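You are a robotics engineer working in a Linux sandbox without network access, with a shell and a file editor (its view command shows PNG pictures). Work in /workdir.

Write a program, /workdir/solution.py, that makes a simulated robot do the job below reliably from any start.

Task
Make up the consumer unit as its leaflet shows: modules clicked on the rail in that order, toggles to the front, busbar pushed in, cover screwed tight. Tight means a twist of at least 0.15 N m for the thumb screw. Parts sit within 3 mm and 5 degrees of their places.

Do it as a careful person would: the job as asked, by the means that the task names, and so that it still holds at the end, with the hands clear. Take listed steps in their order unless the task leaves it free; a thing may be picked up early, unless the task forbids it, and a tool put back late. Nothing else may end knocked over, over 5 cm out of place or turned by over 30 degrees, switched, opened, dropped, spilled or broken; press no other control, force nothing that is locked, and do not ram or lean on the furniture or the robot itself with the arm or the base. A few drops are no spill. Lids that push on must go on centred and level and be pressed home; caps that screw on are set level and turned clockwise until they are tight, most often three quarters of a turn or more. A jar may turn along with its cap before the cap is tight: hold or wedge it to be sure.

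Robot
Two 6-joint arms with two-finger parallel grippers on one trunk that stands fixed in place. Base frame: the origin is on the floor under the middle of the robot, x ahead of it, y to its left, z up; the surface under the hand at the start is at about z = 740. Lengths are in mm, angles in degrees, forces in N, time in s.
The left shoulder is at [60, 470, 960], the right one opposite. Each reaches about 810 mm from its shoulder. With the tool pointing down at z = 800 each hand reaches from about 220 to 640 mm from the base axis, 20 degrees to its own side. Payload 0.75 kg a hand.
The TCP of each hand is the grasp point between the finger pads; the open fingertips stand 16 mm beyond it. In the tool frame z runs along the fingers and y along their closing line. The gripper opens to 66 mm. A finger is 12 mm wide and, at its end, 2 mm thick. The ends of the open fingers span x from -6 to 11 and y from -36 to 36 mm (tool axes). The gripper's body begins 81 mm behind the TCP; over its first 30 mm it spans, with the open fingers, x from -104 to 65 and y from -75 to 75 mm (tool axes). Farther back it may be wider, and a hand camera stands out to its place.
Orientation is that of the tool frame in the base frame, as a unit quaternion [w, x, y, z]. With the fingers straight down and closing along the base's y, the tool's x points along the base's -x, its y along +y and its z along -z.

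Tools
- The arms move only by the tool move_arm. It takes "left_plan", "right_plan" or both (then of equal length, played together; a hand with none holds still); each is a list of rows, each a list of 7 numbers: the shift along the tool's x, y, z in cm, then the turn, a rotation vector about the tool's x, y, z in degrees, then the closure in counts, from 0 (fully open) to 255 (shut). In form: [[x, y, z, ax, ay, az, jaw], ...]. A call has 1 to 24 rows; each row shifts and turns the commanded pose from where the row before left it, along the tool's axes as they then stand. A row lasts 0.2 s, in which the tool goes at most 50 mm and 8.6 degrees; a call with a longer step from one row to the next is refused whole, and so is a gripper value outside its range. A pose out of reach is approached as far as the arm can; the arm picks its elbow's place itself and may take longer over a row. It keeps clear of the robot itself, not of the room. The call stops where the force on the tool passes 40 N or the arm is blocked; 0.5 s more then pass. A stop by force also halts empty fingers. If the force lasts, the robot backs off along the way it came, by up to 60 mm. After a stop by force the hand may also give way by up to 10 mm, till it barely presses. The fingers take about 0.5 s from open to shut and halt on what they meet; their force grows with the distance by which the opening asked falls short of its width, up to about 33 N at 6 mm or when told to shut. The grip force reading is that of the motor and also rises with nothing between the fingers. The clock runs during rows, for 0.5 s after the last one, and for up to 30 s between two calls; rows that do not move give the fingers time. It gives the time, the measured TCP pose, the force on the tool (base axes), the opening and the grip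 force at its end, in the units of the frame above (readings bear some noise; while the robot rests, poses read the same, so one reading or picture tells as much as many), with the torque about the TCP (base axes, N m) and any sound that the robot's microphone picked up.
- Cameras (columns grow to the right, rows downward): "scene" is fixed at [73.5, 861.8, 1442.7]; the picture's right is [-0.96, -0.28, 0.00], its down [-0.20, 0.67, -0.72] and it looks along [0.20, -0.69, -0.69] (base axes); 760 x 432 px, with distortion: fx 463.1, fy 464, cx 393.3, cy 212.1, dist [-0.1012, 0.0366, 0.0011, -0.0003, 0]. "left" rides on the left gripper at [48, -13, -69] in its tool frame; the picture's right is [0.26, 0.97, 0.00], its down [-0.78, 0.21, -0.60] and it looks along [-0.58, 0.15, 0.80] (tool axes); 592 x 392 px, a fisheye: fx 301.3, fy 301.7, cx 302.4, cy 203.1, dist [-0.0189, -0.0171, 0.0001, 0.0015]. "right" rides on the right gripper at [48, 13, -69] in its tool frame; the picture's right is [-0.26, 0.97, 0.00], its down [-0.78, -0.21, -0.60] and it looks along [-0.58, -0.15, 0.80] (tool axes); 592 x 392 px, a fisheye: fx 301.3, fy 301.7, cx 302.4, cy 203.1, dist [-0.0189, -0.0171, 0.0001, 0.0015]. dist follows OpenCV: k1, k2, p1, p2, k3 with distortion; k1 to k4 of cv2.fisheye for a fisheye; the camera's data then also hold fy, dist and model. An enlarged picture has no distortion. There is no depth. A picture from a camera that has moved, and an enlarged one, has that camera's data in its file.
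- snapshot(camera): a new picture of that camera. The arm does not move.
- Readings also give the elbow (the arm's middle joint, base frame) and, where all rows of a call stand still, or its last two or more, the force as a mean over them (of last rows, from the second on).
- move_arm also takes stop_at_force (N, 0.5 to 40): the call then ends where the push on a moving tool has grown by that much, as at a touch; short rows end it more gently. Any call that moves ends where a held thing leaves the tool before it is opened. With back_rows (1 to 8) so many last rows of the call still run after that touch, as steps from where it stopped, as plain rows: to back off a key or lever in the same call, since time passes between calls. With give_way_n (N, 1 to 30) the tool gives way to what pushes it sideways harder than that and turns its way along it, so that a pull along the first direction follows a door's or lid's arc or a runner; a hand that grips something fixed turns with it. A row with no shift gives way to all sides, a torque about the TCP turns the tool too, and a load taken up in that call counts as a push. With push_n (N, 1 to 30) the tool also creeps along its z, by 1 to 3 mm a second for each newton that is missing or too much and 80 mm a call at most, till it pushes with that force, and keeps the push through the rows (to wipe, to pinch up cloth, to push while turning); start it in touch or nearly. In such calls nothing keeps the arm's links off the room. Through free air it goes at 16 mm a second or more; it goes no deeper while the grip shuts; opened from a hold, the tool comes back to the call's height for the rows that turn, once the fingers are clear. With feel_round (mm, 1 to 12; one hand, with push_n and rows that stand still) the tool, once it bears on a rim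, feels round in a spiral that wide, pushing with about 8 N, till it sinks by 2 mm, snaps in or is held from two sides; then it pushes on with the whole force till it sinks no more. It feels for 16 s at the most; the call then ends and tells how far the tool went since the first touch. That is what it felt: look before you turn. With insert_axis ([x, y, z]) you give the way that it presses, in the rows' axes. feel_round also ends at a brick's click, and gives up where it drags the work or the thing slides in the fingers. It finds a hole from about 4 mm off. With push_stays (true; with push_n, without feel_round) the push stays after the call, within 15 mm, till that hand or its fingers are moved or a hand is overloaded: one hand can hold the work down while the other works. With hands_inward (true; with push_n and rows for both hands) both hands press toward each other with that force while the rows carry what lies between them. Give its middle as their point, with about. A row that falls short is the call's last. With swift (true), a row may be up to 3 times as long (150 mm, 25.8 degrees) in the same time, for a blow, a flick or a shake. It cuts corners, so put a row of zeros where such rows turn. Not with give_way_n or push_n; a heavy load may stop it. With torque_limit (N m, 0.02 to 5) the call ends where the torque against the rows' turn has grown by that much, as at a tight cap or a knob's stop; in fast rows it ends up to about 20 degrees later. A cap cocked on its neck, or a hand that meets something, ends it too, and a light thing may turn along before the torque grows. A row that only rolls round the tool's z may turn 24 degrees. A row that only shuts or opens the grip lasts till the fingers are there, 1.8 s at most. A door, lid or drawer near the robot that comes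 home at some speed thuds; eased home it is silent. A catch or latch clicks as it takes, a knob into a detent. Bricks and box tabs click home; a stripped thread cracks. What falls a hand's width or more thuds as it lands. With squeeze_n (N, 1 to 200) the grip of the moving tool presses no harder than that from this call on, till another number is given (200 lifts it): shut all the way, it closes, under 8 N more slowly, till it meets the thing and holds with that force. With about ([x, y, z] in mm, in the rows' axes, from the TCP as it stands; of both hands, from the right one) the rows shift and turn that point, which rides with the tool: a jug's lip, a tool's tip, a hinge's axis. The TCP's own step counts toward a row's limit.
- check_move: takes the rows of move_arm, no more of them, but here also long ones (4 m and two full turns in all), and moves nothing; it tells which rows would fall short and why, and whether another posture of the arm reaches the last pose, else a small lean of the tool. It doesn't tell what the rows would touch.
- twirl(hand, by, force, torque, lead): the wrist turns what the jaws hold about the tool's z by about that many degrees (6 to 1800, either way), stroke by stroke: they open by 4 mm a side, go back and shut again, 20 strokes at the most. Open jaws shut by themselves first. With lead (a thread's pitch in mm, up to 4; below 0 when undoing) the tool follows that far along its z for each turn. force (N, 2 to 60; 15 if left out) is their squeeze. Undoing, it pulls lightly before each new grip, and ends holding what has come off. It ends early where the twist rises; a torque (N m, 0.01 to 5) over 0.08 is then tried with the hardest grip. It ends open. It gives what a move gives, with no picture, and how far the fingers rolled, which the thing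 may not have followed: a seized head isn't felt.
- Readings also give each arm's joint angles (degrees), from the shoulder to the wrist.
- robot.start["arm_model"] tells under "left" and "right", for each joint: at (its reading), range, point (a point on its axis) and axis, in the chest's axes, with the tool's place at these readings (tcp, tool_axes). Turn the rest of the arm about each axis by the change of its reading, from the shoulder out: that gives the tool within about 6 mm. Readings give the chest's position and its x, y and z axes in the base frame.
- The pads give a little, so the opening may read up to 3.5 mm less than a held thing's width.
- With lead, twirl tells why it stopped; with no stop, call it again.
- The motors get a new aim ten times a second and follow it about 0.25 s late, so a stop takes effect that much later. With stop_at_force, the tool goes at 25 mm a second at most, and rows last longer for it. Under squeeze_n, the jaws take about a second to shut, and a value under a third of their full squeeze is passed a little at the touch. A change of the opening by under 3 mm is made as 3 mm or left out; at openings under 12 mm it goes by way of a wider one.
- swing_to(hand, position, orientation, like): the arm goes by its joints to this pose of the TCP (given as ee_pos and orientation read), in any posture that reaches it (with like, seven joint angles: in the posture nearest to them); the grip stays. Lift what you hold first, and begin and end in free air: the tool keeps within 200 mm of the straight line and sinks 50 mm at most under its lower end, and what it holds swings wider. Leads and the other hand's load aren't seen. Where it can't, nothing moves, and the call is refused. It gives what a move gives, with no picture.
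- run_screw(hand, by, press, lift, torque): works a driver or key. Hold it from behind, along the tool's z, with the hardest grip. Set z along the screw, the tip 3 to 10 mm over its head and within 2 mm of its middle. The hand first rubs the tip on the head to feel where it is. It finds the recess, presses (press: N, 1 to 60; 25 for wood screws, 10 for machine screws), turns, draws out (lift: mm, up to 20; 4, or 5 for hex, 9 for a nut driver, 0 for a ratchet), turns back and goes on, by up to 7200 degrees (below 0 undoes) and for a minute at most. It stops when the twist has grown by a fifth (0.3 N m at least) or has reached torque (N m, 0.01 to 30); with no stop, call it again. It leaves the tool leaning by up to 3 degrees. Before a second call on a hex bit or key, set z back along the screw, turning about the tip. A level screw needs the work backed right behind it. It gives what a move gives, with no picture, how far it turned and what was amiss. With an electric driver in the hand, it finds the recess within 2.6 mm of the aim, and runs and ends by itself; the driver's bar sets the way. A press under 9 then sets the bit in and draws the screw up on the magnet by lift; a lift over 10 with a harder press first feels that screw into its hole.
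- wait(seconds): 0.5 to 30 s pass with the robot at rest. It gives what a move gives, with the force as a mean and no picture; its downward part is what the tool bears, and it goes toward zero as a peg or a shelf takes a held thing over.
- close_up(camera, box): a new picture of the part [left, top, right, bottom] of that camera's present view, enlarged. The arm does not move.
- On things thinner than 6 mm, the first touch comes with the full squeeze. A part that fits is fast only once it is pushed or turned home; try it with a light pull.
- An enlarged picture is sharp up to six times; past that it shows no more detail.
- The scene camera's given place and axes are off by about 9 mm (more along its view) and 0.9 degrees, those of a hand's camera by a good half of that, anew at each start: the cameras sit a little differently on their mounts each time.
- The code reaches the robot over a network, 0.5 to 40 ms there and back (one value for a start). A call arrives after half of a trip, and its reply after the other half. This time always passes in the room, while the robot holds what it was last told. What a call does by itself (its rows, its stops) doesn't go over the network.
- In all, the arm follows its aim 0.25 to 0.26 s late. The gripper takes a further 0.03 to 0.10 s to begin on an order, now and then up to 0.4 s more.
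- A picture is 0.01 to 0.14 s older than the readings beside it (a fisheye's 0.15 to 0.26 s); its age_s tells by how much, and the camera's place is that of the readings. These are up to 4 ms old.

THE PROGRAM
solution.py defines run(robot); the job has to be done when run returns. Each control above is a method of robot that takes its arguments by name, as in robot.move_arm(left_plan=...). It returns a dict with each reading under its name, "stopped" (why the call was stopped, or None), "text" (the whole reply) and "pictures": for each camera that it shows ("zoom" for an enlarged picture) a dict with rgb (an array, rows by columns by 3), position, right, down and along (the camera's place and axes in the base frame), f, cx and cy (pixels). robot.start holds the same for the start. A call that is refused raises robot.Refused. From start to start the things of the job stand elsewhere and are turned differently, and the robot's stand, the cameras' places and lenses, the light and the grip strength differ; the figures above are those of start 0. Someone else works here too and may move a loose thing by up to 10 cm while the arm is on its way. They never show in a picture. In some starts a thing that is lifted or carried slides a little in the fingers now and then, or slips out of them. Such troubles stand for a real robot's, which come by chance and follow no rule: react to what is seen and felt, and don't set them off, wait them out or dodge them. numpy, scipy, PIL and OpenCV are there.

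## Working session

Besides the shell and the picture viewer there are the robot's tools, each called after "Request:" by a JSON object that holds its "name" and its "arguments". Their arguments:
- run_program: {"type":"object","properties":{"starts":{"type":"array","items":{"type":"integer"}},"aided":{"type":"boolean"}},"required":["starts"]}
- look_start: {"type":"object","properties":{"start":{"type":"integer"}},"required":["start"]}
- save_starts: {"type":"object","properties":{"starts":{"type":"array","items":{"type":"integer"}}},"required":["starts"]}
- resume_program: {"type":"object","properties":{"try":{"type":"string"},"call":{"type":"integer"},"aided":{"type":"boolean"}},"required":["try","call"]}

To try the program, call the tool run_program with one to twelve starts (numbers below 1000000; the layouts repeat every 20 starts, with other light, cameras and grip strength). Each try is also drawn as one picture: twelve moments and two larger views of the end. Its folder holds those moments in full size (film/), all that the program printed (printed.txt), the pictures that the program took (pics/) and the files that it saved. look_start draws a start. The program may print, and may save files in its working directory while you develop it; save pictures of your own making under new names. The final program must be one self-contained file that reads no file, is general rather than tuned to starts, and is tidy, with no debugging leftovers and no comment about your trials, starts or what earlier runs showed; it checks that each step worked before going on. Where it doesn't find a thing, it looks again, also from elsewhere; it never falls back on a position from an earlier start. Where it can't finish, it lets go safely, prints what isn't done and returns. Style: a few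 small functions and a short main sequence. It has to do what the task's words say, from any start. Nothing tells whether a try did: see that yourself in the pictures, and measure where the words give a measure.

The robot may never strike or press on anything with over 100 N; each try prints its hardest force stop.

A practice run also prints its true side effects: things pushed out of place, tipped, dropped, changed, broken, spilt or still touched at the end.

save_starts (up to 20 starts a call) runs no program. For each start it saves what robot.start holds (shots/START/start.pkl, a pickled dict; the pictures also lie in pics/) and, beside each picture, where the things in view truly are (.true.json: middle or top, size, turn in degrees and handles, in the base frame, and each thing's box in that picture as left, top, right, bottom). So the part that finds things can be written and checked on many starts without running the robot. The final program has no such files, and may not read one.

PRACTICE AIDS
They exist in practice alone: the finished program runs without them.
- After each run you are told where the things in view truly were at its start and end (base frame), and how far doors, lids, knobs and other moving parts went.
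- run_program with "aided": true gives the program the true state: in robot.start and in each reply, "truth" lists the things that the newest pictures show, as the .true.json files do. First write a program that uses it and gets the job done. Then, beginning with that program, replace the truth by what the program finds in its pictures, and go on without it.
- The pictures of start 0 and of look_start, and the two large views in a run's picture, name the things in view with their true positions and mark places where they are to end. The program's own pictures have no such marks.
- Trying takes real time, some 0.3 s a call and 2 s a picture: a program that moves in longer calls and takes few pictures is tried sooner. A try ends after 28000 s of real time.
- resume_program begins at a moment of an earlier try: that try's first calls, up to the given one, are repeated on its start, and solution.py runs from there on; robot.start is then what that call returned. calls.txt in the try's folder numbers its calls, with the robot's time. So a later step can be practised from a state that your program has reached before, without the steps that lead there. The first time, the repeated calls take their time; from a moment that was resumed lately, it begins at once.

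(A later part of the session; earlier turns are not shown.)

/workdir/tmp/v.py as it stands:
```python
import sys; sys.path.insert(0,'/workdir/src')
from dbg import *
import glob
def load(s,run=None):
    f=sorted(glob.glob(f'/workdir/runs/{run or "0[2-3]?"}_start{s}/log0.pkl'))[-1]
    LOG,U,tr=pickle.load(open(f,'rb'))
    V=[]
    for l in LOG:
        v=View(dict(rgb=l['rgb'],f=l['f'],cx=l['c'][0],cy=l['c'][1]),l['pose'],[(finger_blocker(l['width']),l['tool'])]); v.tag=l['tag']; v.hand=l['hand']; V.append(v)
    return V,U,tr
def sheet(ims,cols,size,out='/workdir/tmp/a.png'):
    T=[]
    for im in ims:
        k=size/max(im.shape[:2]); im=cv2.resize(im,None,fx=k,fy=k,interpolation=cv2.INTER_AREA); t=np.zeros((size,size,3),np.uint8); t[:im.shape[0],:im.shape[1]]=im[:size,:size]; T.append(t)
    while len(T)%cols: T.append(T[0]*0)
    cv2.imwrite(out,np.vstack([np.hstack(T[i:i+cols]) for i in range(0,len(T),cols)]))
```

```bash
cd /workdir/src; cat dbg.py exp.py; cat ../stub.py ../build.py; cat ../tmp/c2.py ../tmp/h2.py ../tmp/smoke.py
```

```text
"""development hooks: logging of moves and overlays of fits"""
import pickle,time,os,sys,json
import vis,arm
from arm import *
np.set_printoptions(precision=2,suppress=True,linewidth=220)
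N=[0]; cv2.setNumThreads(0)
def draw(view,items,others=(),scale=1):
    im=np.ascontiguousarray((255*(view.rgb[:,:,::-1]/255.)**.8).astype(np.uint8))
    for shape,T in items:
        m=edge_marks(view,shape,T,[o for o in list(items)+list(others) if o[1] is not T],3)
        if not len(m[0]): continue
        w=edge_rows(view,T,m,0.9)[:,1]
        for p,ww in zip(view.project(apply(T,m[0])),w): cv2.circle(im,(int(round(p[0]*16)),int(round(p[1]*16))),16,(0,255,0) if ww>.4 else (255,0,255),-1,cv2.LINE_AA,4)
    return im
def show(view,items,tag='',others=()):
    N[0]+=1; os.makedirs('ov',exist_ok=True)
    cv2.imwrite(f'ov/{N[0]:03d}_{tag}.jpg',draw(view,items,others),[1,88]); return N[0]
def truth(robot,name,k=0):
    t=[t for t in robot.start['truth'] if t['name']==name][k]
    return shift(*t['centre'][:2],t['foot_top_z'][0])@turn(z=t['yaw'])
def pv(T): return np.r_[T[:3,3],rotvec(T@turn(z=-yaw_of(T)))[:2],yaw_of(T)]
class Cap(Exception): pass
class Proxy:
    """counts calls, logs replies"""
    def __init__(s,robot,n=0): s.r=robot; s.n=n; s.cap=1e9; s.start=robot.start; s.Refused=robot.Refused; s.f=open('calls.log','w'); s.g=open('truth.log','w')
    def __getattr__(s,name):
        def f(**kw):
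            t=time.time(); r=getattr(s.r,name)(**kw); s.n+=1
            if name=='close_up' and r.get('truth'): s.truth=r['truth']; print(json.dumps([s.n,N[0],r['truth']]),file=s.g,flush=True)
            if name not in('close_up','snapshot','check_move'):
                h=kw.get('hand') or ('left' if 'left_plan' in kw else 'right' if 'right_plan' in kw else 'left')
                extra={k:v for k,v in r.items() if not k.startswith(('left','right','chest','stopped in','stops so')) and k not in('t','text','pictures','truth') and v}
                opts={k:(len(v) if k.endswith('plan') else v) for k,v in kw.items()}
                print(s.n,r['t'],name,opts,r[h+'_ee_pos'],'F',r[h+'_wrist_force'],'M',r[h+'_ft_torque'],'w',r[h+'_grip_width'],r[h+'_grip_force'],extra or '',file=s.f,flush=True)
                if r['t']>s.cap: s.cap=1e9; raise Cap()
            return r
        return f
LOGF=[]
def log(*a):
    if not LOGF: LOGF.append(open('dev.log','w'))
    print(*a,file=LOGF[0],flush=True)
class Pk(pickle.Pickler):
    def persistent_id(s,o): return 'robot' if isinstance(o,Proxy) else None
def checkpoint(robot,name,state):
    with open(f'ck_{name}.pkl','wb') as f: pickle.dump((robot.n,N[0]),f); Pk(f).dump(state)
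    log('CHECKPOINT',name,'call',robot.n)
def restore(robot,path):
    class U(pickle.Unpickler):
        def persistent_load(s,p): return robot
    with open(path,'rb') as f:
        robot.n,N[0]=pickle.load(f); return U(f).load()
def pic(path):
    import json
    j=json.load(open(path+'.json')); j['rgb']=cv2.imread(path+'.png')[:,:,::-1]
    return View(j,camera_pose(j))
def parfit(views,make,par,names,Ts,spread,rounds=3,step=.4):
    """coordinate search on shape parameters; one pose per view"""
    par=dict(par)
    def sc(p):
        sh=make(**p); out=[fit([(v,sh)],T,spread,(5,3)) for v,T in zip(views,Ts)]
        return np.mean([o[1] for o in out]),[o[0] for o in out]
    best,Ts=sc(par)
    for r in range(rounds):
        for n in names:
            for d in (step,-step,3*step,-3*step):
                while True:
                    p=dict(par); p[n]+=d; s,T2=sc(p)
                    if s>best+1e-4: best,par,Ts=s,p,T2
                    else: break
        step/=2
    return par,best,Ts
KEPT=[]
def keep(tag,a,v):
    KEPT.append(dict(tag=tag,hand=a.hand,pose=v.pose,tool=a.pose,width=a.width,rgb=v.rgb,f=v.f,c=v.centre)); return len(KEPT)
from dbg import *
from job import *
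ORDER=[n for n,x in MODULES]
def new(robot): return Bench(robot,[cover(),*map(module,ORDER),busbar(),screw(),screw()])
def refresh(b):
    for t in b.loose:
        n=busbar() if t.name=='busbar' else cover() if t.name=='cover' else screw() if t.name=='screw' else module(t.name)
        t.__dict__.update({k:v for k,v in n.__dict__.items() if k not in('pose','lost')})
    b.__dict__.setdefault('shunned',[]); b.__dict__.setdefault('rail',-.8); b.__dict__.setdefault('screws',{})
    return b
def work(robot,ck=None,last=99,leaf=False,cap=1900):
    """runs the job from the start or from a checkpoint file (named by the steps done)"""
    robot=Proxy(robot); robot.cap=robot.start['t']+cap; first=int(ck.split('_')[-1][:-4]) if ck else 0
    b=refresh(restore(robot,'/workdir/runs/'+ck)) if ck else new(robot)
    try:
        if not ck: b.use(b.left)
        if leaf:
            L=b.left; L.go(down(apply(b.unit.pose,[50,110,290]),0,30)); cv2.imwrite('leaf.jpg',L.picture([140,0,470,260]).rgb[::-1,::-1,::-1])
        for i,(what,*step) in list(enumerate(plan_of_work()))[first:last]:
            log('STEP',i,what); attempt(b,*step); checkpoint(robot,str(i+1),b)
            if KEPT: pickle.dump((KEPT,b.unit.pose,robot.start.get('truth')),open(f'log{i}.pkl','wb')); KEPT.clear()
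        log('DONE',b.working.reply['t'],'cpu',time.process_time())
    except Trouble as e:
        print('NOT DONE',what,e); log('FAILED',what)
    except Cap:
        print('CAP',what); log('CAP',what); return
    finally:
        if KEPT: pickle.dump((KEPT,b.unit.pose,robot.start.get('truth')),open('log99.pkl','wb'))
    if last==99: clear_away(b)
import sys; sys.path.insert(0,'/workdir/src')
from exp import *
def run(robot): work(robot,leaf=True)
"""builds the single-file program from src/ ; usage: python3 build.py out.py"""
import re,sys
LOCAL='geo vis parts arm calib detect plan bench job'.split()
out=[]
for m in LOCAL:
    lines=open(f'/workdir/src/{m}.py').read().split('\n')
    lines=[l for l in lines if not l.rstrip().endswith('# dev') and not re.match(r'from (%s) import \*'%'|'.join(LOCAL),l)]
    out.append('\n'.join(lines).strip('\n'))
head=open('/workdir/src/head.txt').read()
open(sys.argv[1],'w').write(head+'\n\n\n'.join(out)+'\n')
import sys,json,re,pickle,glob; sys.path.insert(0,'/workdir/src')
from job import *
import dbg
D={**pickle.load(open('/workdir/tmp/cal_20.pkl','rb')),**pickle.load(open('/workdir/tmp/cal_36.pkl','rb'))}
class A(Arm):
    def __init__(s,c): s.chain,s.mount,s.offset,s.flange=c
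def solve(arms,T,wr):
    spread=np.r_[np.tile([1.5,1,1,2.5,2.5,4,.7,.7,.7,.25,.25,.25],2),50,50,8,10]
    def misses(x):
        for arm,own in zip(arms,x[:24].reshape(2,12)): arm.offset,arm.flange=own[:6],nudge(np.eye(4),own[6:])
        level=nudge(T,np.r_[x[24:27],0,0,x[27]])
        return level,np.array([gap(level,arm.pose_at(q)@S)/w for arm,w in zip(arms,(1,wr)) for q,S in arm.seen])/[.7,.7,.7,.2,.2,.2]
    x=least_squares(lambda x:np.r_[misses(x)[1].ravel(),x/spread],np.zeros(28)).x
    return misses(x)
def agree(arms,surv,tr):
    """per arm: mean error of modules and busbar against truth, in the survey views"""
    out=[]
    for a,h in zip(arms,('left','right')):
        e=[]
        for k,q in surv:
            if k['hand']!=h: continue
            tool=a.pose_at(q); v=View(dict(rgb=k['rgb'],f=k['f'],cx=k['c'][0],cy=k['c'][1]),tool@a.mount,[(finger_blocker(k['width']),tool)])
            for t in tr:
                if 'breaker' in t['name'] and t['tilt']<3:
                    T=shift(*t['centre'][:2],749)@turn(z=t['yaw']); m=module('blue')
                    if v.shows(apply(T,m.corners)).mean()>.9 and norm(v.pose[:2,3]-T[:2,3])<150:
                        G,sc=best_fit(v,m.shape,T,(6,6,3,.5,.5,1),tries=10)
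                        if sc>.72: e.append(gap(T,G)[:3])
        out.append(np.median(e,0) if e else np.full(3,np.nan))
    return np.array(out)
for s,(cs,U,seen,tr,surv) in D.items():
    arms=[A(c) for c in cs]
    for a,h in zip(arms,('left','right')): a.seen=seen[h]
    u=[t for t in tr if t['name']=='consumer unit'][0]; TU=shift(*u['centre'][:2],749)@turn(z=u['yaw'])
    o=agree(arms,surv,tr); print(s,'old unit',gap(TU,U)[[0,1,2,5]],'L',o[0],'R-L',o[1]-o[0])
    t=time.time() if 0 else 0
    L,m=solve(arms,U,1.5); o=agree(arms,surv,tr)
    print('   new unit',gap(TU,L)[[0,1,2,5]],'L',o[0],'R-L',o[1]-o[0],'worst %.1f %.1f'%(np.abs(m[:5]).max(),np.abs(m[5:]).max()),arms[0].offset,arms[1].offset,flush=True)
import sys,json,re,pickle; sys.path.insert(0,'/workdir/src')
from job import *
import dbg
D=pickle.load(open('/workdir/tmp/holes.pkl','rb'))
ims=[]
def hole_shift(view,T):
    grid=np.array(list(product(np.arange(-3.6,3.7,0.2),repeat=2))); a=np.radians(np.arange(0,360,10)); way=np.c_[np.cos(a),np.sin(a)]
    def circles(c,r,z): return apply(T,np.dstack([c[:,None]+r*way,np.full((len(c),36),z)]))
    def rim(c,r,z):
        o,i=(view.sample(view.project(circles(c,r+d,z))).mean(-1) for d in (0.25,-0.25)); return o-i
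    top=WALL_TOP+COVER_TOP-POST_TOP
    R=max(np.arange(4.2,5,.1),key=lambda r:rim(grid,r,top).clip(-.1,0.15).sum(1).max())
    c=grid[rim(grid,4.6,top).clip(-.1,0.15).sum(1).argmax()]
    eye=apply(inv(T),view.pose[:3,3]); slope=(eye[:2]-c)/eye[2]
    free=norm(grid[:,None]+2.7*way+slope*(top+1),axis=2)<4.2
    sc=((rim(c+grid,2.7,-1).clip(-.1,0.3)-0.03)*free).sum(1)
    print('R %.1f'%R,end=' ')
    return c,grid[sc.argmax()],sc.max(),slope
for s,step,N,U,knob in D:
    x=POST_X if step==12 else -POST_X
    T=U@shift(x,POST_Y,POST_TOP)
    c,h,sc,slope=hole_shift(N,T)
    g=np.stack(np.meshgrid(np.linspace(-8,8,240),np.linspace(8,-8,240)),-1)
    im=cv2.remap(N.rgb[:,:,::-1].copy(),N.project(apply(T,np.dstack([g,0*g[...,0]]))).astype(np.float32),None,cv2.INTER_CUBIC)
    px=lambda p:(int((p[0]+8)*15),int((8-p[1])*15))
    for k in range(0,360,20):
        e=np.array([np.cos(np.radians(k)),np.sin(np.radians(k))])
        cv2.circle(im,px(c+h+slope+2.7*e),1,(0,255,0),-1); cv2.circle(im,px(c-slope*3.1+4.7*e),1,(255,0,255),-1)
    kk=np.array(knob.split('[')[1].split()[:2],float)-[x,POST_Y] if knob.startswith(' knob') else None
    print(s,step,'c',c,'hole',h,'sum',c+h,'%.2f'%sc,'knob',kk,'slope',slope)
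    cv2.putText(im,f'{s}/{step}',(2,14),0,.5,(0,0,255)); ims.append(im)
while len(ims)%8: ims.append(ims[0]*0)
cv2.imwrite('/workdir/tmp/m.png',np.vstack([np.hstack(ims[i:i+8]) for i in range(0,len(ims),8)]))
"""runs the whole job on a kinematic fake robot, with perception mocked: catches python errors"""
from d4 import *
import job,bench as BB
class Fake:
    class Refused(Exception): pass
    def __init__(s,start,rng): s.start=start; s.t=0; s.rng=rng; s.st={}; s.seat=None
    def attach(s,b):
        s.b=b
        for a in b.arms: s.st[a.hand]=dict(cmd=a.chain.tool.copy(),q=a.chain.home.copy(),w=66.,a=a)
    def reply(s,heard=None):
        r={'t':s.t,'stopped':None,'heard':heard}
        for h,st in s.st.items():
            T=st['cmd']; q=st['a'].chain.solve(T,st['q']); assert q is not None; st['q']=q
            x,y,z,w=Rotation.from_matrix(T[:3,:3]).as_quat()
            r.update({h+'_ee_pos':T[:3,3].tolist(),h+'_orientation':[w,x,y,z],h+'_joint angles':np.insert(q,2,0).tolist(),h+'_grip_width':st['w'],h+'_grip_force':0,h+'_wrist_force':[0,0,0],h+'_ft_torque':[0,0,s.rng.choice([.03,.3],p=[.5,.5])]})
        return r
    def move_arm(s,left_plan=None,right_plan=None,push_n=None,insert_axis=None,**kw):
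        h='left' if left_plan else 'right'; rows=left_plan or right_plan; st=s.st[h]; assert 1<=len(rows)<=24
        for r in rows:
            assert norm(r[:3])<=5 and (norm(r[3:6])<=8.6 or (norm(r[:5])==0 and abs(r[5])<=24)),r
            st['cmd']=st['cmd']@shift(*np.array(r[:3])*10)@turn(*r[3:6]); st['q']=st['a'].chain.solve(st['cmd'],st['q'])
            st['w']=s.span if r[6]==255 else float(np.interp(r[6],[0,90,170,255],[65.9,42.9,21.9,0]))
        s.t+=.2*len(rows)+.5
        if s.rng.random()<.003: r=s.reply(); r['stopped']='fake'; return r
        return s.reply('snap' if s.rng.random()<.05 else None)
    def close_up(s,camera,box):
        assert 0<=box[0]<box[2]<=592 and 0<=box[1]<box[3]<=392,box
        st=s.st[camera]; T=st['cmd']@st['a'].read_mount
        return {'pictures':{'zoom':dict(rgb=np.zeros((8,8,3),np.uint8),position=T[:3,3],right=T[:3,0],down=T[:3,1],along=T[:3,2],f=1,cx=1,cy=1)}}
for nm in sys.argv[1:]:
    b,tr,C=setup(nm,24); rng=np.random.default_rng(1); F=Fake(b.left.robot.start,rng); F.attach(b)
    for a in b.arms: a.robot=F; a.reply=F.reply(); a.band=lambda q:(np.zeros(6),np.zeros(6)); a.strain=lambda q,f:np.zeros(6)
    b.calibrated=list(b.arms); b.working=b.left
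    def track(view,thing,T,*a):
        if rng.random()<.02: return T,.3
        if thing.name=='screw' and any(thing is t for t in b.screws.values()): return T@shift(z=-3),.9
        return T@shift(*rng.normal(size=2)*.3),.9
    BB.track=track; dbg.show=lambda *a:0
    def survey(s):
        for t in s.unit,*s.loose: t.lost=False
    Bench.survey=survey
    if not hasattr(job,'take0'): job.take0=job.take; job.init0=Seat.__init__
    def take(b,a,th,g): F.span=g.span; job.take0(b,a,th,g)
    job.take=take
    def init(s,*a): job.init0(s,*a); F.seat=s
    Seat.__init__=init
    t=time.time()
    for what,*step in plan_of_work()[1:]:
        log('STEP',what)
        try: attempt(b,*step)
        except Trouble as e: print('FAILED',what,e); break
    clear_away(b); print(nm,'sim',F.t,'real',time.time()-t)
```

```bash
cd /workdir/runs; grep -hE "^(cal|offsets|spot)" 038_start32/dev.log; for s in 038_start*; do echo $s; grep -E "^(cal right|offsets)" $s/dev.log | sed 's/\[[^]]*\] score/score/' | cut -c1-170; done | head -120; cat ../tmp/d4.py | head -60
```

```text
spot 240 0.93 [339.96 255.16 745.59   1.36  -0.23 -93.5 ] 1
cal left [ 30.  31.  68.   3. 107. -50.] score 0.93 [-0.76 -4.36 -0.98  1.    0.21 -0.13] 2
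cal left [ 59. -12. 122. -22.  72. -32.] score 0.91 [ 2.07 -4.69  1.78  1.91 -0.38 -0.37] 3
cal left [ 17.   5. 106.  16.  82. -13.] score 0.91 [ 1.27  1.49 -0.56  0.03  0.04 -0.2 ] 4
cal left [19. 16. 86. 20. 92. 77.] score 0.90 [0.26 2.31 0.4  0.08 0.01 0.11] 5
cal left [ 27. -21. 141.  21.  37. 105.] score 0.93 [ 0.34 -0.16 -0.66 -0.38 -0.26  0.18] 6
offsets [-0.   -0.28  0.08  2.   -0.61  2.57] flange [ 1.35 -0.12  0.34 -0.15  0.06 -0.01] worst 1.1 unit [338.25 238.72 748.79   0.     0.   -90.98]
cal right [ 62.  13.  93.  28.  29. 109.] score 0.58 [ -2.5  -10.   -12.25  -0.79  -1.63   5.56] 11
cal right [66. 40. 53. 13. 54. 95.] score 0.72 [  9.3   -5.24 -11.94  -2.38  -2.97   3.94] 12
cal right [42. 43. 49. 50. 79. 30.] score 0.41 [ -2.39 -42.94   4.41  -0.7    0.76   3.61] 13
cal right [63. 15. 96. 27. 36.  9.] score 0.80 [ -4.01   1.34 -15.68  -2.72  -2.95   5.17] 14
cal right [ 47.  33.  63.  27.  70. -72.] score 0.91 [ 2.57  1.56 -3.04 -1.64 -0.02 -0.68] 15
offsets [-0.72 -2.07  2.03  2.67 -1.69  2.96] flange [ 1.75  0.93 -0.08 -0.02 -0.19  0.01] worst 3.6 unit [338.71 239.35 748.8    0.     0.   -90.87]
spot 240 0.90 [340.25 239.01 748.53  -0.3    0.09 -90.96] 16
cal right [ 65.  37.  63.  16.  45. 107.] score 0.88 [ 0.68  2.8   5.09 -0.04 -0.23  0.09] 17
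cal right [65. 14. 92. 22. 38. 45.] score 0.90 [-0.35 -1.22 -3.35 -0.25  0.48  0.27] 18
cal right [42. 18. 82. 44. 69. 16.] score 0.89 [-0.97  2.44  3.37  0.25  0.05  0.05] 19
cal right [ 54.  15. 106.  67.  34.   3.] score 0.88 [ 1.68  0.09 -1.27 -0.11  0.26 -0.26] 20
cal right [ 57.  33.  58.  14.  73. -29.] score 0.90 [ 0.04  0.76  0.81 -0.21 -0.09 -0.1 ] 21
offsets [-0.    0.45 -0.83  3.09 -1.38  2.18] flange [ 0.47  0.43  0.02  0.01 -0.19  0.01] worst 1.7 unit [334.67 254.87 745.2    0.     0.   -89.5 ]
038_start20
offsets [-0.    0.15 -0.02  0.43 -0.36 -4.17] flange [ 1.23 -0.54  0.65 -0.02 -0.09  0.02] worst 1.2 unit [303.97 161.93 746.8    0.     0.   -91.08]
cal right score 0.93 [11.07  3.63  4.38  0.93 -2.25  0.28] 10
cal right score 0.96 [-1.54 -0.1   0.56  0.06  0.19  0.04] 11
cal right score 0.90 [ 1.87 -0.64 -1.16 -0.06 -0.17 -0.02] 12
cal right score 0.95 [ 0.17  0.3  -0.41 -0.32 -0.24  0.04] 13
cal right score 0.94 [-0.62  1.06  0.52 -0.34  0.14  0.16] 14
offsets [ 0.2   0.19 -0.32 -1.2   0.93  3.12] flange [ 0.42  0.15 -0.47  0.05 -0.09  0.01] worst 1.5 unit [303.94 162.24 746.81   0.     0.   -91.15]
038_start24
offsets [-0.    0.41 -0.18 -3.55 -0.58 -3.3 ] flange [ 0.51 -0.34  0.26 -0.21 -0.1   0.01] worst 0.9 unit [306.41 179.98 748.13   0.     0.   -87.57]
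cal right score 0.89 [-14.53   4.74   5.65   3.15   2.13  -3.61] 11
cal right score 0.94 [10.04 -1.07  3.73  1.76 -1.67 -0.44] 12
cal right score 0.94 [-0.35  5.41  5.    0.82 -0.43 -0.07] 13
cal right score 0.91 [ 1.38  0.88  1.79  0.11 -1.04 -0.66] 14
cal right score 0.94 [-1.85 -2.24 -1.39  0.15 -0.64 -0.3 ] 15
offsets [-0.09  1.06 -1.52 -1.61  2.32 -2.67] flange [-0.64  0.01  0.54  0.35 -0.03 -0.01] worst 2.6 unit [302.48 174.6  748.08   0.     0.   -88.42]
038_start25
offsets [-0.   -0.27  0.25 -0.42 -0.13  0.28] flange [ 1.25 -0.09  0.34 -0.07 -0.08 -0.  ] worst 1.0 unit [346.75 166.48 748.48   0.     0.   -89.02]
cal right score 0.93 [ 7.58  7.55 11.8   2.45  0.08 -2.16] 11
cal right score 0.96 [-2.29 -3.1   0.51  0.63 -0.24  0.32] 12
cal right score 0.90 [ 0.4  -0.73 -0.86  0.1  -0.12 -0.14] 13
cal right score 0.94 [ 3.29  1.89  2.06  0.35 -0.43 -0.38] 14
cal right score 0.95 [-0.14 -0.5   0.49  0.11 -0.21 -0.14] 15
offsets [ 0.31  0.39 -0.19 -1.89  1.64  0.09] flange [ 1.16  0.96 -0.44  0.14  0.05  0.  ] worst 1.7 unit [345.51 165.16 748.45   0.     0.   -89.31]
038_start28
offsets [-0.    0.07 -0.19 -0.56 -0.33 -0.21] flange [ 0.43 -0.36  0.02 -0.11 -0.14  0.  ] worst 1.0 unit [348.35 296.5  749.07   0.     0.   -90.19]
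cal right score 0.96 [-10.95  -0.34  -1.05  -0.4    2.31  -0.59] 12
cal right score 0.95 [ 1.26  1.49  4.13  0.48 -0.27 -0.07] 13
cal right score 0.97 [-2.35 -0.45 -1.46 -0.01  0.11  0.24] 14
cal right score 0.94 [0.29 0.78 0.84 0.25 0.03 0.01] 15
cal right score 0.92 [-0.05 -0.93 -0.44 -0.02 -0.42  0.16] 16
offsets [-0.33 -0.09  0.33  0.89 -0.48 -2.95] flange [-0.   -0.05 -0.27  0.14 -0.34 -0.01] worst 1.7 unit [348.34 296.29 749.06   0.     0.   -90.15]
038_start32
offsets [-0.   -0.28  0.08  2.   -0.61  2.57] flange [ 1.35 -0.12  0.34 -0.15  0.06 -0.01] worst 1.1 unit [338.25 238.72 748.79   0.     0.   -90.98]
cal right score 0.58 [ -2.5  -10.   -12.25  -0.79  -1.63   5.56] 11
cal right score 0.72 [  9.3   -5.24 -11.94  -2.38  -2.97   3.94] 12
cal right score 0.41 [ -2.39 -42.94   4.41  -0.7    0.76   3.61] 13
cal right score 0.80 [ -4.01   1.34 -15.68  -2.72  -2.95   5.17] 14
cal right score 0.91 [ 2.57  1.56 -3.04 -1.64 -0.02 -0.68] 15
offsets [-0.72 -2.07  2.03  2.67 -1.69  2.96] flange [ 1.75  0.93 -0.08 -0.02 -0.19  0.01] worst 3.6 unit [338.71 239.35 748.8    0.     0.   -90.87]
cal right score 0.88 [ 0.68  2.8   5.09 -0.04 -0.23  0.09] 17
cal right score 0.90 [-0.35 -1.22 -3.35 -0.25  0.48  0.27] 18
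cal right score 0.89 [-0.97  2.44  3.37  0.25  0.05  0.05] 19
cal right score 0.88 [ 1.68  0.09 -1.27 -0.11  0.26 -0.26] 20
cal right score 0.90 [ 0.04  0.76  0.81 -0.21 -0.09 -0.1 ] 21
offsets [-0.    0.45 -0.83  3.09 -1.38  2.18] flange [ 0.47  0.43  0.02  0.01 -0.19  0.01] worst 1.7 unit [334.67 254.87 745.2    0.     0.   -89.5 ]
038_start35
offsets [ 0.   -0.28  0.14  2.94 -1.04 -0.56] flange [ 0.93  0.43  0.59 -0.08 -0.06  0.  ] worst 1.3 unit [300.52 354.16 747.88   0.     0.   -90.47]
cal right score 0.86 [-10.28  -4.54 -18.    -1.6   -0.92   2.37] 15
cal right score 0.92 [ 4.21 -0.45  0.97 -0.21  0.53  0.42] 16
cal right score 0.90 [-0.36  4.9   2.72 -0.29  0.54  0.32] 17
cal right score 0.91 [-0.36 -3.08 -6.6  -0.62  0.16  0.35] 18
cal right score 0.91 [ 2.73 -0.86 -0.06 -0.26  0.09  0.23] 19
offsets [-0.63 -0.3   0.24  1.97 -0.81 -0.12] flange [ 1.5   0.29 -1.78  0.14 -0.2  -0.  ] worst 3.0 unit [302.82 357.94 747.89   0.     0.   -89.77]
038_start36
offsets [-0.    0.17  0.25 -1.92  0.1  -2.88] flange [ 0.88 -0.69  0.56 -0.05 -0.15  0.01] worst 1.4 unit [291.9  119.68 746.72   0.     0.   -88.42]
cal right score 0.92 [-1.94 -5.58 -1.63  0.12  1.8  -4.65] 10
cal right score 0.94 [-1.85  1.53  1.53  0.54  0.02  0.32] 11
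cal right score 0.94 [ 1.59  1.31  0.75 -0.07 -0.11 -0.13] 12
cal right score 0.95 [-0.31 -0.23 -0.81 -0.43 -0.22 -0.19] 13
cal right score 0.94 [-0.91  0.25  0.83 -0.22 -0.25 -0.1 ] 14
offsets [ 0.06  0.68 -1.16  0.25  0.74 -4.6 ] flange [ 0.71 -0.37 -0.32  0.14  0.06 -0.02] worst 1.3 unit [291.07 119.22 746.72   0.     0.   -88.69]
038_start37
offsets [ 0.01 -0.1  -0.61  0.04 -1.06  4.52] flange [ 0.9   0.12  0.38 -0.09 -0.08 -0.02] worst 1.6 unit [366.71 233.41 750.68   0.     0.   -89.34]
cal right score 0.93 [ -9.79 -12.31 -11.27  -1.15   1.92  -0.7 ] 11
cal right score 0.96 [-4.42  2.13  0.96  0.45 -0.13  0.34] 12
cal right score 0.94 [ 1.29  0.55 -0.77  0.12 -0.24 -0.14] 13
cal right score 0.94 [-0.75  2.35  2.76  0.36 -0.09 -0.07] 14
cal right score 0.95 [ 1.02 -0.12  0.88  0.05 -0.04 -0.34] 15
offsets [ 0.07  0.37 -0.76 -0.38 -1.84 -1.02] flange [ 1.12  0.44 -0.85  0.24 -0.06 -0.  ] worst 1.6 unit [366.65 233.98 750.65   0.     0.   -89.5 ]
038_start39
offsets [-0.    0.07 -0.37 -1.53  2.13  3.36] flange [ 0.01  0.34  0.2  -0.19 -0.11 -0.01] worst 0.9 unit [288.6  333.6  749.03   0.     0.   -89.45]
cal right score 0.92 [ 3.82 -0.49  7.75  1.63  3.24 -2.79] 13
cal right score 0.96 [-1.35 -0.51  0.92  0.14  0.37  0.13] 14
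cal right score 0.93 [-0.09 -1.16 -1.09  0.13  0.02 -0.01] 15
cal right score 0.93 [-1.58  0.68  1.43  0.18  0.12  0.14] 16
cal right score 0.95 [ 0.54 -0.27  0.17  0.22 -0.16 -0.04] 17
offsets [ 1.19  0.49 -0.46 -2.49  0.2  -1.65] flange [-0.1   0.43  0.28  0.12 -0.2  -0.01] worst 1.2 unit [288.37 332.45 749.02   0.     0.   -89.42]
038_start47
offsets [-0.    0.18 -0.4  -3.53 -0.67  0.79] flange [ 0.23  0.18  0.24 -0.22 -0.13 -0.  ] worst 0.8 unit [359.84 161.06 749.56   0.     0.   -87.7 ]
cal right score 0.90 [ -9.96 -19.05 -10.16  -2.21   0.08   0.58] 11
cal right score 0.94 [-2.36 -2.08 -0.27  0.57 -0.29  0.45] 12
cal right score 0.94 [ 0.19  2.05  2.39  0.32 -0.11 -0.23] 13
cal right score 0.94 [ 0.96  0.63  2.32  0.28 -0.67 -0.56] 14
cal right score 0.95 [-1.7  -1.56 -1.28  0.14 -0.22 -0.08] 15
offsets [-0.41  0.44 -0.47  1.73 -2.45 -0.63] flange [ 0.29  0.54 -0.6   0.26  0.07 -0.  ] worst 2.7 unit [358.17 159.08 749.52   0.     0.   -88.02]
038_start49
offsets [-0.   -0.08 -0.06  2.81 -0.42  1.78] flange [ 1.13 -0.    0.16 -0.07 -0.11 -0.01] worst 0.9 unit [395.68 260.3  748.37   0.     0.   -92.95]
cal right score 0.91 [-7.74  4.34 -4.17 -0.45  0.77  1.32] 12
cal right score 0.92 [ 6.7  -0.24  2.78 -0.17  0.3   0.56] 13
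cal right score 0.91 [-4.28 -0.68 -4.68  0.18  0.61  0.34] 14
cal right score 0.91 [-4.86 -3.8  -8.   -0.73  0.96  1.08] 15
cal right score 0.90 [-0.53  4.43  3.92  0.22  0.24  0.24] 16
offsets [-0.31 -0.4   0.77  0.53 -1.04 -0.93] flange [ 1.71  0.08 -2.01  0.1  -0.2  -0.  ] worst 2.8 unit [398.8  264.23 748.37   0.     0.   -92.27]
038_start53
offsets [-0.01 -0.16 -0.03 -1.18 -0.92  1.94] flange [ 0.53  0.69  0.14  0.01 -0.1  -0.01] worst 1.3 unit [308.33 272.21 749.21   0.     0.   -91.2 ]
cal right score 0.85 [ -3.56 -13.83  -8.11  -1.05   1.93  -0.87] 12
cal right score 0.93 [-1.64  5.24  7.11  0.92 -0.15  0.32] 13
cal right score 0.92 [ 0.63 -0.62 -0.5   0.09 -0.14 -0.18] 14
cal right score 0.92 [ 0.44 -0.55 -0.72 -0.11 -0.25 -0.17] 15
cal right score 0.90 [ 1.87  0.19  0.2   0.02 -0.35 -0.36] 16
offsets [ 0.89  0.23 -0.41 -1.46 -1.99  0.07] flange [ 0.06  1.01 -0.38  0.1  -0.2   0.  ] worst 1.2 unit [307.67 271.5  749.19   0.     0.   -91.44]
from v import *
from exp import *
class R: pass
def judge(b,tr,C):
    cent=np.array([apply(C,t['centre']) for t in tr]); out=[]; worst=0
    for th in b.loose:
        if th.lost: out.append(th.name+':MISSING'); continue
        d=norm((cent-apply(th.pose,th.middle))[:,:2],axis=1); k=d.argmin(); t=tr[k]
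        dy=(yaw_of(inv(C)@th.pose)-t['yaw']+180)%360-180; worst=max(worst,d[k])
        if th.name not in t['name'] or d[k]>15 or (abs(dy)>5 and th.name!='screw') or t['tilt']: out.append('%s/%s d%.0f dz%.0f yaw%.0f up%s tilt%s'%(th.name,t['name'],d[k],apply(th.pose,th.middle)[2]-cent[k,2],dy,th.pose[2,:3].round(2),t['tilt']))
    t=[t for t in tr if 'kit board' in t['name']][0]; out.append('worst %.0f board %s'%(worst,gap(C@shift(*t['centre'])@turn(z=t['yaw']),b.board.pose)[[0,1,5]].round(1)))
    return out
def setup(name,n=8):
    run,s=name.split(':'); V,U,tr=load(s,run); u=[t for t in tr if t['name']=='consumer unit'][0]; U0=shift(*u['centre'][:2],749)@turn(z=u['yaw']); C=U@inv(U0)
    r=R(); r.start=pickle.load(open(f'/workdir/shots/{int(s)%20}/start.pkl','rb'))
    b=new(r); b.unit.pose=U; b.level=U[2,3]; S=[v for v in V if v.tag[0]=='s'][:n]
    log('start',name); b.search([g for g in ([v for v in S if v.hand==h] for h in('left','right')) if g],False); return b,tr,C
if __name__=='__main__':
  for name in sys.argv[1:]:
    t=time.time(); b,tr,C=setup(name); print(name,'%.0fs'%(time.time()-t),judge(b,tr,C),flush=True)
```

```bash
cd /workdir/runs; cat 038_start*/dev.log | grep -E "^  (held|refind)" | awk '{print $1,$2,$3}' | python3 -c "
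import sys,collections,numpy as np
d=collections.defaultdict(list)
for l in sys.stdin:
    a,b,c=l.split(); d[a,b].append(float(c))
for k,v in sorted(d.items()): print(k,len(v),np.percentile(v,[0,2,10,50,90]).round(2))
"; grep -h TROUBLE 038_start*/dev.log | sed 's/ [0-9.]*$//' | sed 's/[0-9.]* N/N/' | cut -c1-110 | sort | uniq -c | sort -rn; grep -h "grip vs plan" -B4 038_start2*/dev.log | grep -E "TAKE|grip vs" | cut -c1-150 | head -60
```

```text
('held', 'black') 57 [0.66 0.68 0.76 0.84 0.88]
('held', 'blank') 50 [0.75 0.75 0.79 0.88 0.93]
('held', 'blue') 113 [0.59 0.71 0.75 0.82 0.87]
('held', 'busbar') 56 [0.84 0.85 0.88 0.91 0.94]
('held', 'cover') 57 [0.75 0.76 0.8  0.85 0.87]
('held', 'green') 98 [0.71 0.76 0.8  0.84 0.88]
('held', 'red') 58 [0.65 0.7  0.75 0.82 0.86]
('held', 'screw') 73 [0.64 0.77 0.79 0.86 0.91]
('held', 'yellow') 102 [0.62 0.73 0.79 0.83 0.86]
('refind', 'black') 25 [0.37 0.39 0.47 0.84 0.92]
('refind', 'blank') 20 [0.58 0.64 0.74 0.82 0.84]
('refind', 'blue') 57 [0.42 0.44 0.53 0.79 0.84]
('refind', 'busbar') 54 [0.76 0.77 0.8  0.91 0.95]
('refind', 'cover') 18 [0.83 0.83 0.83 0.85 0.91]
('refind', 'green') 35 [0.66 0.67 0.76 0.82 0.84]
('refind', 'red') 23 [0.33 0.52 0.78 0.86 0.93]
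('refind', 'screw') 74 [0.36 0.42 0.56 0.82 0.87]
('refind', 'unit') 519 [0.31 0.78 0.81 0.88 0.93]
('refind', 'yellow') 36 [0.44 0.46 0.72 0.8  0.84]
     11 TROUBLE the fingers missed the busbar part
      7 TROUBLE the screw part is not where it was
      7 TROUBLE the busbar did not go in
      7 TROUBLE the blue part is not where it was
      7 TROUBLE no way to grip the screw part was found
      5 TROUBLE no way to grip the busbar part was found
      5 TROUBLE no blue part was found
      4 TROUBLE the black part is not where it was
      3 TROUBLE the unit part is not where it was
      3 TROUBLE the left arm was stopped: stopped in row 6 (left hand): the held thing left the tool; the commanded po
      2 TROUBLE the yellow part is not where it was
      2 TROUBLE the left arm was stopped: stopped in row 8 (left hand): the held thing left the tool; the commanded po
      2 TROUBLE the fingers missed the screw part
      2 TROUBLE a place is out of the left arm's reach
      1 TROUBLE the right arm was stopped: stopped in row 7 (right hand): the held thing left the tool; the commanded 
      1 TROUBLE the red part is not where it was
      1 TROUBLE the left arm was stopped: stopped in row 8 (left hand): the force on the tool passed its limit at N (t
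      1 TROUBLE the left arm was stopped: stopped in row 5 (left hand): the held thing left the tool; the commanded po
      1 TROUBLE the left arm was stopped: stopped in row 3 (left hand): the held thing left the tool; the commanded po
      1 TROUBLE the left arm was stopped: stopped in row 3 (left hand): the force on the tool passed its limit at N (t
      1 TROUBLE no green part was found
TAKE red right [406.51 -29.04 746.81  -0.    -0.   -91.39] tool z [ 0. -0. -1.] (44.8, 62, 0, True) t 75.4
  grip vs plan [-0.37 -0.06  0.32  0.08 -0.03 -0.16]
TAKE red left [337.37 -18.87 746.81   0.    -0.   179.17] tool z [-0. -0. -1.] (44.8, 62, 0, True) t 124.9
  grip vs plan [-1.28  0.38  1.81  0.32  0.35  0.12]
TAKE black right [270.68 -76.49 746.81  -0.    -0.   -91.42] tool z [ 0. -0. -1.] (44.8, 62, 0, True) t 165.7
  grip vs plan [-0.41 -0.08  0.02  0.2   0.06 -0.22]
TAKE black left [338.62 -19.26 746.81   0.    -0.   179.16] tool z [-0. -0. -1.] (44.8, 62, 0, True) t 199.9
  grip vs plan [-0.84  0.55 -3.9  -0.35 -0.31  0.07]
TAKE blue right [ 403.62 -139.52  746.81   -0.      0.    -91.15] tool z [-0. -0. -1.] (44.8, 62, 0, True) t 240.2
  grip vs plan [ 1.66 -0.13 -3.22 -0.15 -0.3   0.11]
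TAKE blue left [350.54 -19.53 746.81   0.     0.   178.84] tool z [-0.  0. -1.] (44.8, 62, 0, True) t 277.8
  grip vs plan [ 0.1   0.42 -2.93 -0.05  0.08  0.15]
TAKE yellow right [ 402.62 -234.69  746.81   -0.     -0.    -91.34] tool z [ 0. -0. -1.] (44.8, 62, 0, True) t 318.9
  grip vs plan [-1.38  0.06 -2.34  0.11  0.48 -0.13]
TAKE yellow left [347.88 -19.52 746.81   0.    -0.   179.53] tool z [-0. -0. -1.] (44.8, 62, 0, True) t 354.0
  grip vs plan [ 0.14  0.34 -2.09  0.04  0.16  0.14]
TAKE blue right [ 268.04 -186.65  746.81   -0.      0.    -91.38] tool z [-0. -0. -1.] (44.8, 62, 0, True) t 395.6
  grip vs plan [-1.12 -0.03  1.94  0.35  0.73 -0.52]
TAKE blue left [347.58 -21.49 746.81   0.    -0.   179.2 ] tool z [-0. -0. -1.] (44.8, 62, 0, True) t 432.1
  grip vs plan [-0.24  0.39  0.03  0.23  0.12 -0.21]
TAKE green right [404.87 -89.45 746.81  -0.     0.   -91.3 ] tool z [-0. -0. -1.] (44.8, 62, 0, True) t 482.5
  grip vs plan [-0.17  0.02 -0.8  -0.05  0.47  0.06]
TAKE green left [348.92 -13.16 746.81   0.    -0.   179.54] tool z [ 0.  0. -1.] (44.8, 62, 0, True) t 567.3
  grip vs plan [-0.96  0.39 -4.4   0.05 -0.11  0.2 ]
TAKE yellow left [271.83 -16.27 746.81   0.    -0.   -91.35] tool z [ 0.  0. -1.] (44.8, 62, 0, True) t 637.1
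  grip vs plan [-2.21  0.56 -2.12 -0.16  0.39  0.26]
TAKE green right [ 270.8  -136.17  746.81    0.     -0.    -91.42] tool z [ 0.  0. -1.] (44.8, 62, 0, True) t 674.0
  grip vs plan [ 0.85  0.03 -1.43 -0.02  0.45 -0.27]
TAKE green left [348.02 -19.11 746.81   0.    -0.   179.28] tool z [ 0. -0. -1.] (44.8, 62, 0, True) t 708.9
  grip vs plan [-0.87  0.45  4.89 -0.12  0.86  0.1 ]
TAKE blank right [ 404.94 -189.68  746.81   -0.     -0.    -91.48] tool z [ 0. -0. -1.] (44.8, 62, 0, True) t 759.6
  grip vs plan [ 1.65  0.18 -2.6  -0.4   0.53  0.11]
TAKE blank left [346.52 -18.4  746.81   0.    -0.   179.42] tool z [-0. -0. -1.] (44.8, 62, 0, True) t 795.7
  grip vs plan [-2.04  0.01 -1.26  0.07  0.44  0.26]
TAKE busbar left [449.38 189.36 745.92  -0.07  -6.01 -91.32] tool z [ 0.1  -0.   -0.99] (13.5, 42, 0.0, True) t 867.7
  grip vs plan [-0.59  0.2  -4.36 -0.01  0.47  0.23]
TAKE cover left [318.5  448.29 746.81  -0.     0.   -91.17] tool z [-0. -0. -1.] (11.5, 30, 0, True) t 995.4
  grip vs plan [-0.09 -1.93 -0.55  1.19 -0.96 -0.02]
TAKE screw left [447.71  85.65 748.81  -0.    -0.   -54.43] tool z [ 0. -0. -1.] (22.6, 36, 0.0, np.True_) t 1054.6
  grip vs plan [ 0.8   0.07 -2.1  -0.29 -0.13  0.22]
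TAKE screw left [464.73  20.92 758.31 -31.13  90.24 146.53] tool z [ 0.22 -0.14 -0.97] (13.5, 26, 9, False) t 1213.0
  grip vs plan [ 0.59 -0.95 -0.1  -1.53  0.29 -6.39]
TAKE screw left [ 435.2   247.39  758.31  -55.51   73.16 -164.8 ] tool z [-0.36 -0.61 -0.71] (22.6, 36, 3.0, np.True_) t 1244.7
  grip vs plan [-1.23  0.09 -0.01 -0.18  0.51  0.79]
TAKE screw right [ 353.56 -165.96  758.2   -45.42  -81.73  -60.51] tool z [ 0.5   0.02 -0.87] (22.6, 36, 4.0, np.True_) t 1374.7
  grip vs plan [-1.42 -0.15 -0.98  0.63  0.46  0.04]
TAKE screw left [351.24 -78.7  758.31  93.02 -50.65 123.53] tool z [ 0.71 -0.01 -0.71] (22.6, 36, 3.0, np.True_) t 1407.5
  grip vs plan [-2.81  0.17 -0.05 -0.93  1.81 -0.35]
TAKE screw left [354.13  11.61 758.31  53.57 -72.52  43.08] tool z [ 0.61  0.35 -0.71] (22.6, 36, 3.0, np.True_) t 1484.1
  grip vs plan [-0.48  0.13 -0.16 -1.33  0.53 -0.27]
TAKE red left [419.74  -4.25 748.08  -0.    -0.   -87.51] tool z [ 0.02 -0.37 -0.93] (44.8, 62, 1, False) t 79.3
  grip vs plan [-1.72  0.34 -2.12  0.25  0.13  0.04]
TAKE red left [ 429.62  496.43  748.08   -0.      0.   -179.24] tool z [-0. -0. -1.] (44.8, 62, 0, True) t 146.1
  grip vs plan [ 1.04  0.56 -1.33  0.14 -0.07 -0.01]
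TAKE black left [277.21 -67.54 748.08  -0.     0.   -88.31] tool z [-0. -0. -1.] (44.8, 62, 0, True) t 180.6
  grip vs plan [-0.55  0.38 -3.22  0.23  0.35 -0.18]
TAKE blue right [ 413.41 -123.96  748.08    0.      0.    -89.14] tool z [-0.  0. -1.] (44.8, 62, 0, True) t 215.9
  grip vs plan [ 2.51  0.   -1.4  -0.19  0.16  0.14]
TAKE blue left [ 353.95   -7.45  748.08   -0.      0.   -178.53] tool z [-0. -0. -1.] (44.8, 62, 0, True) t 250.6
  grip vs plan [-0.21  0.4  -3.59 -0.34 -0.25  0.19]
```

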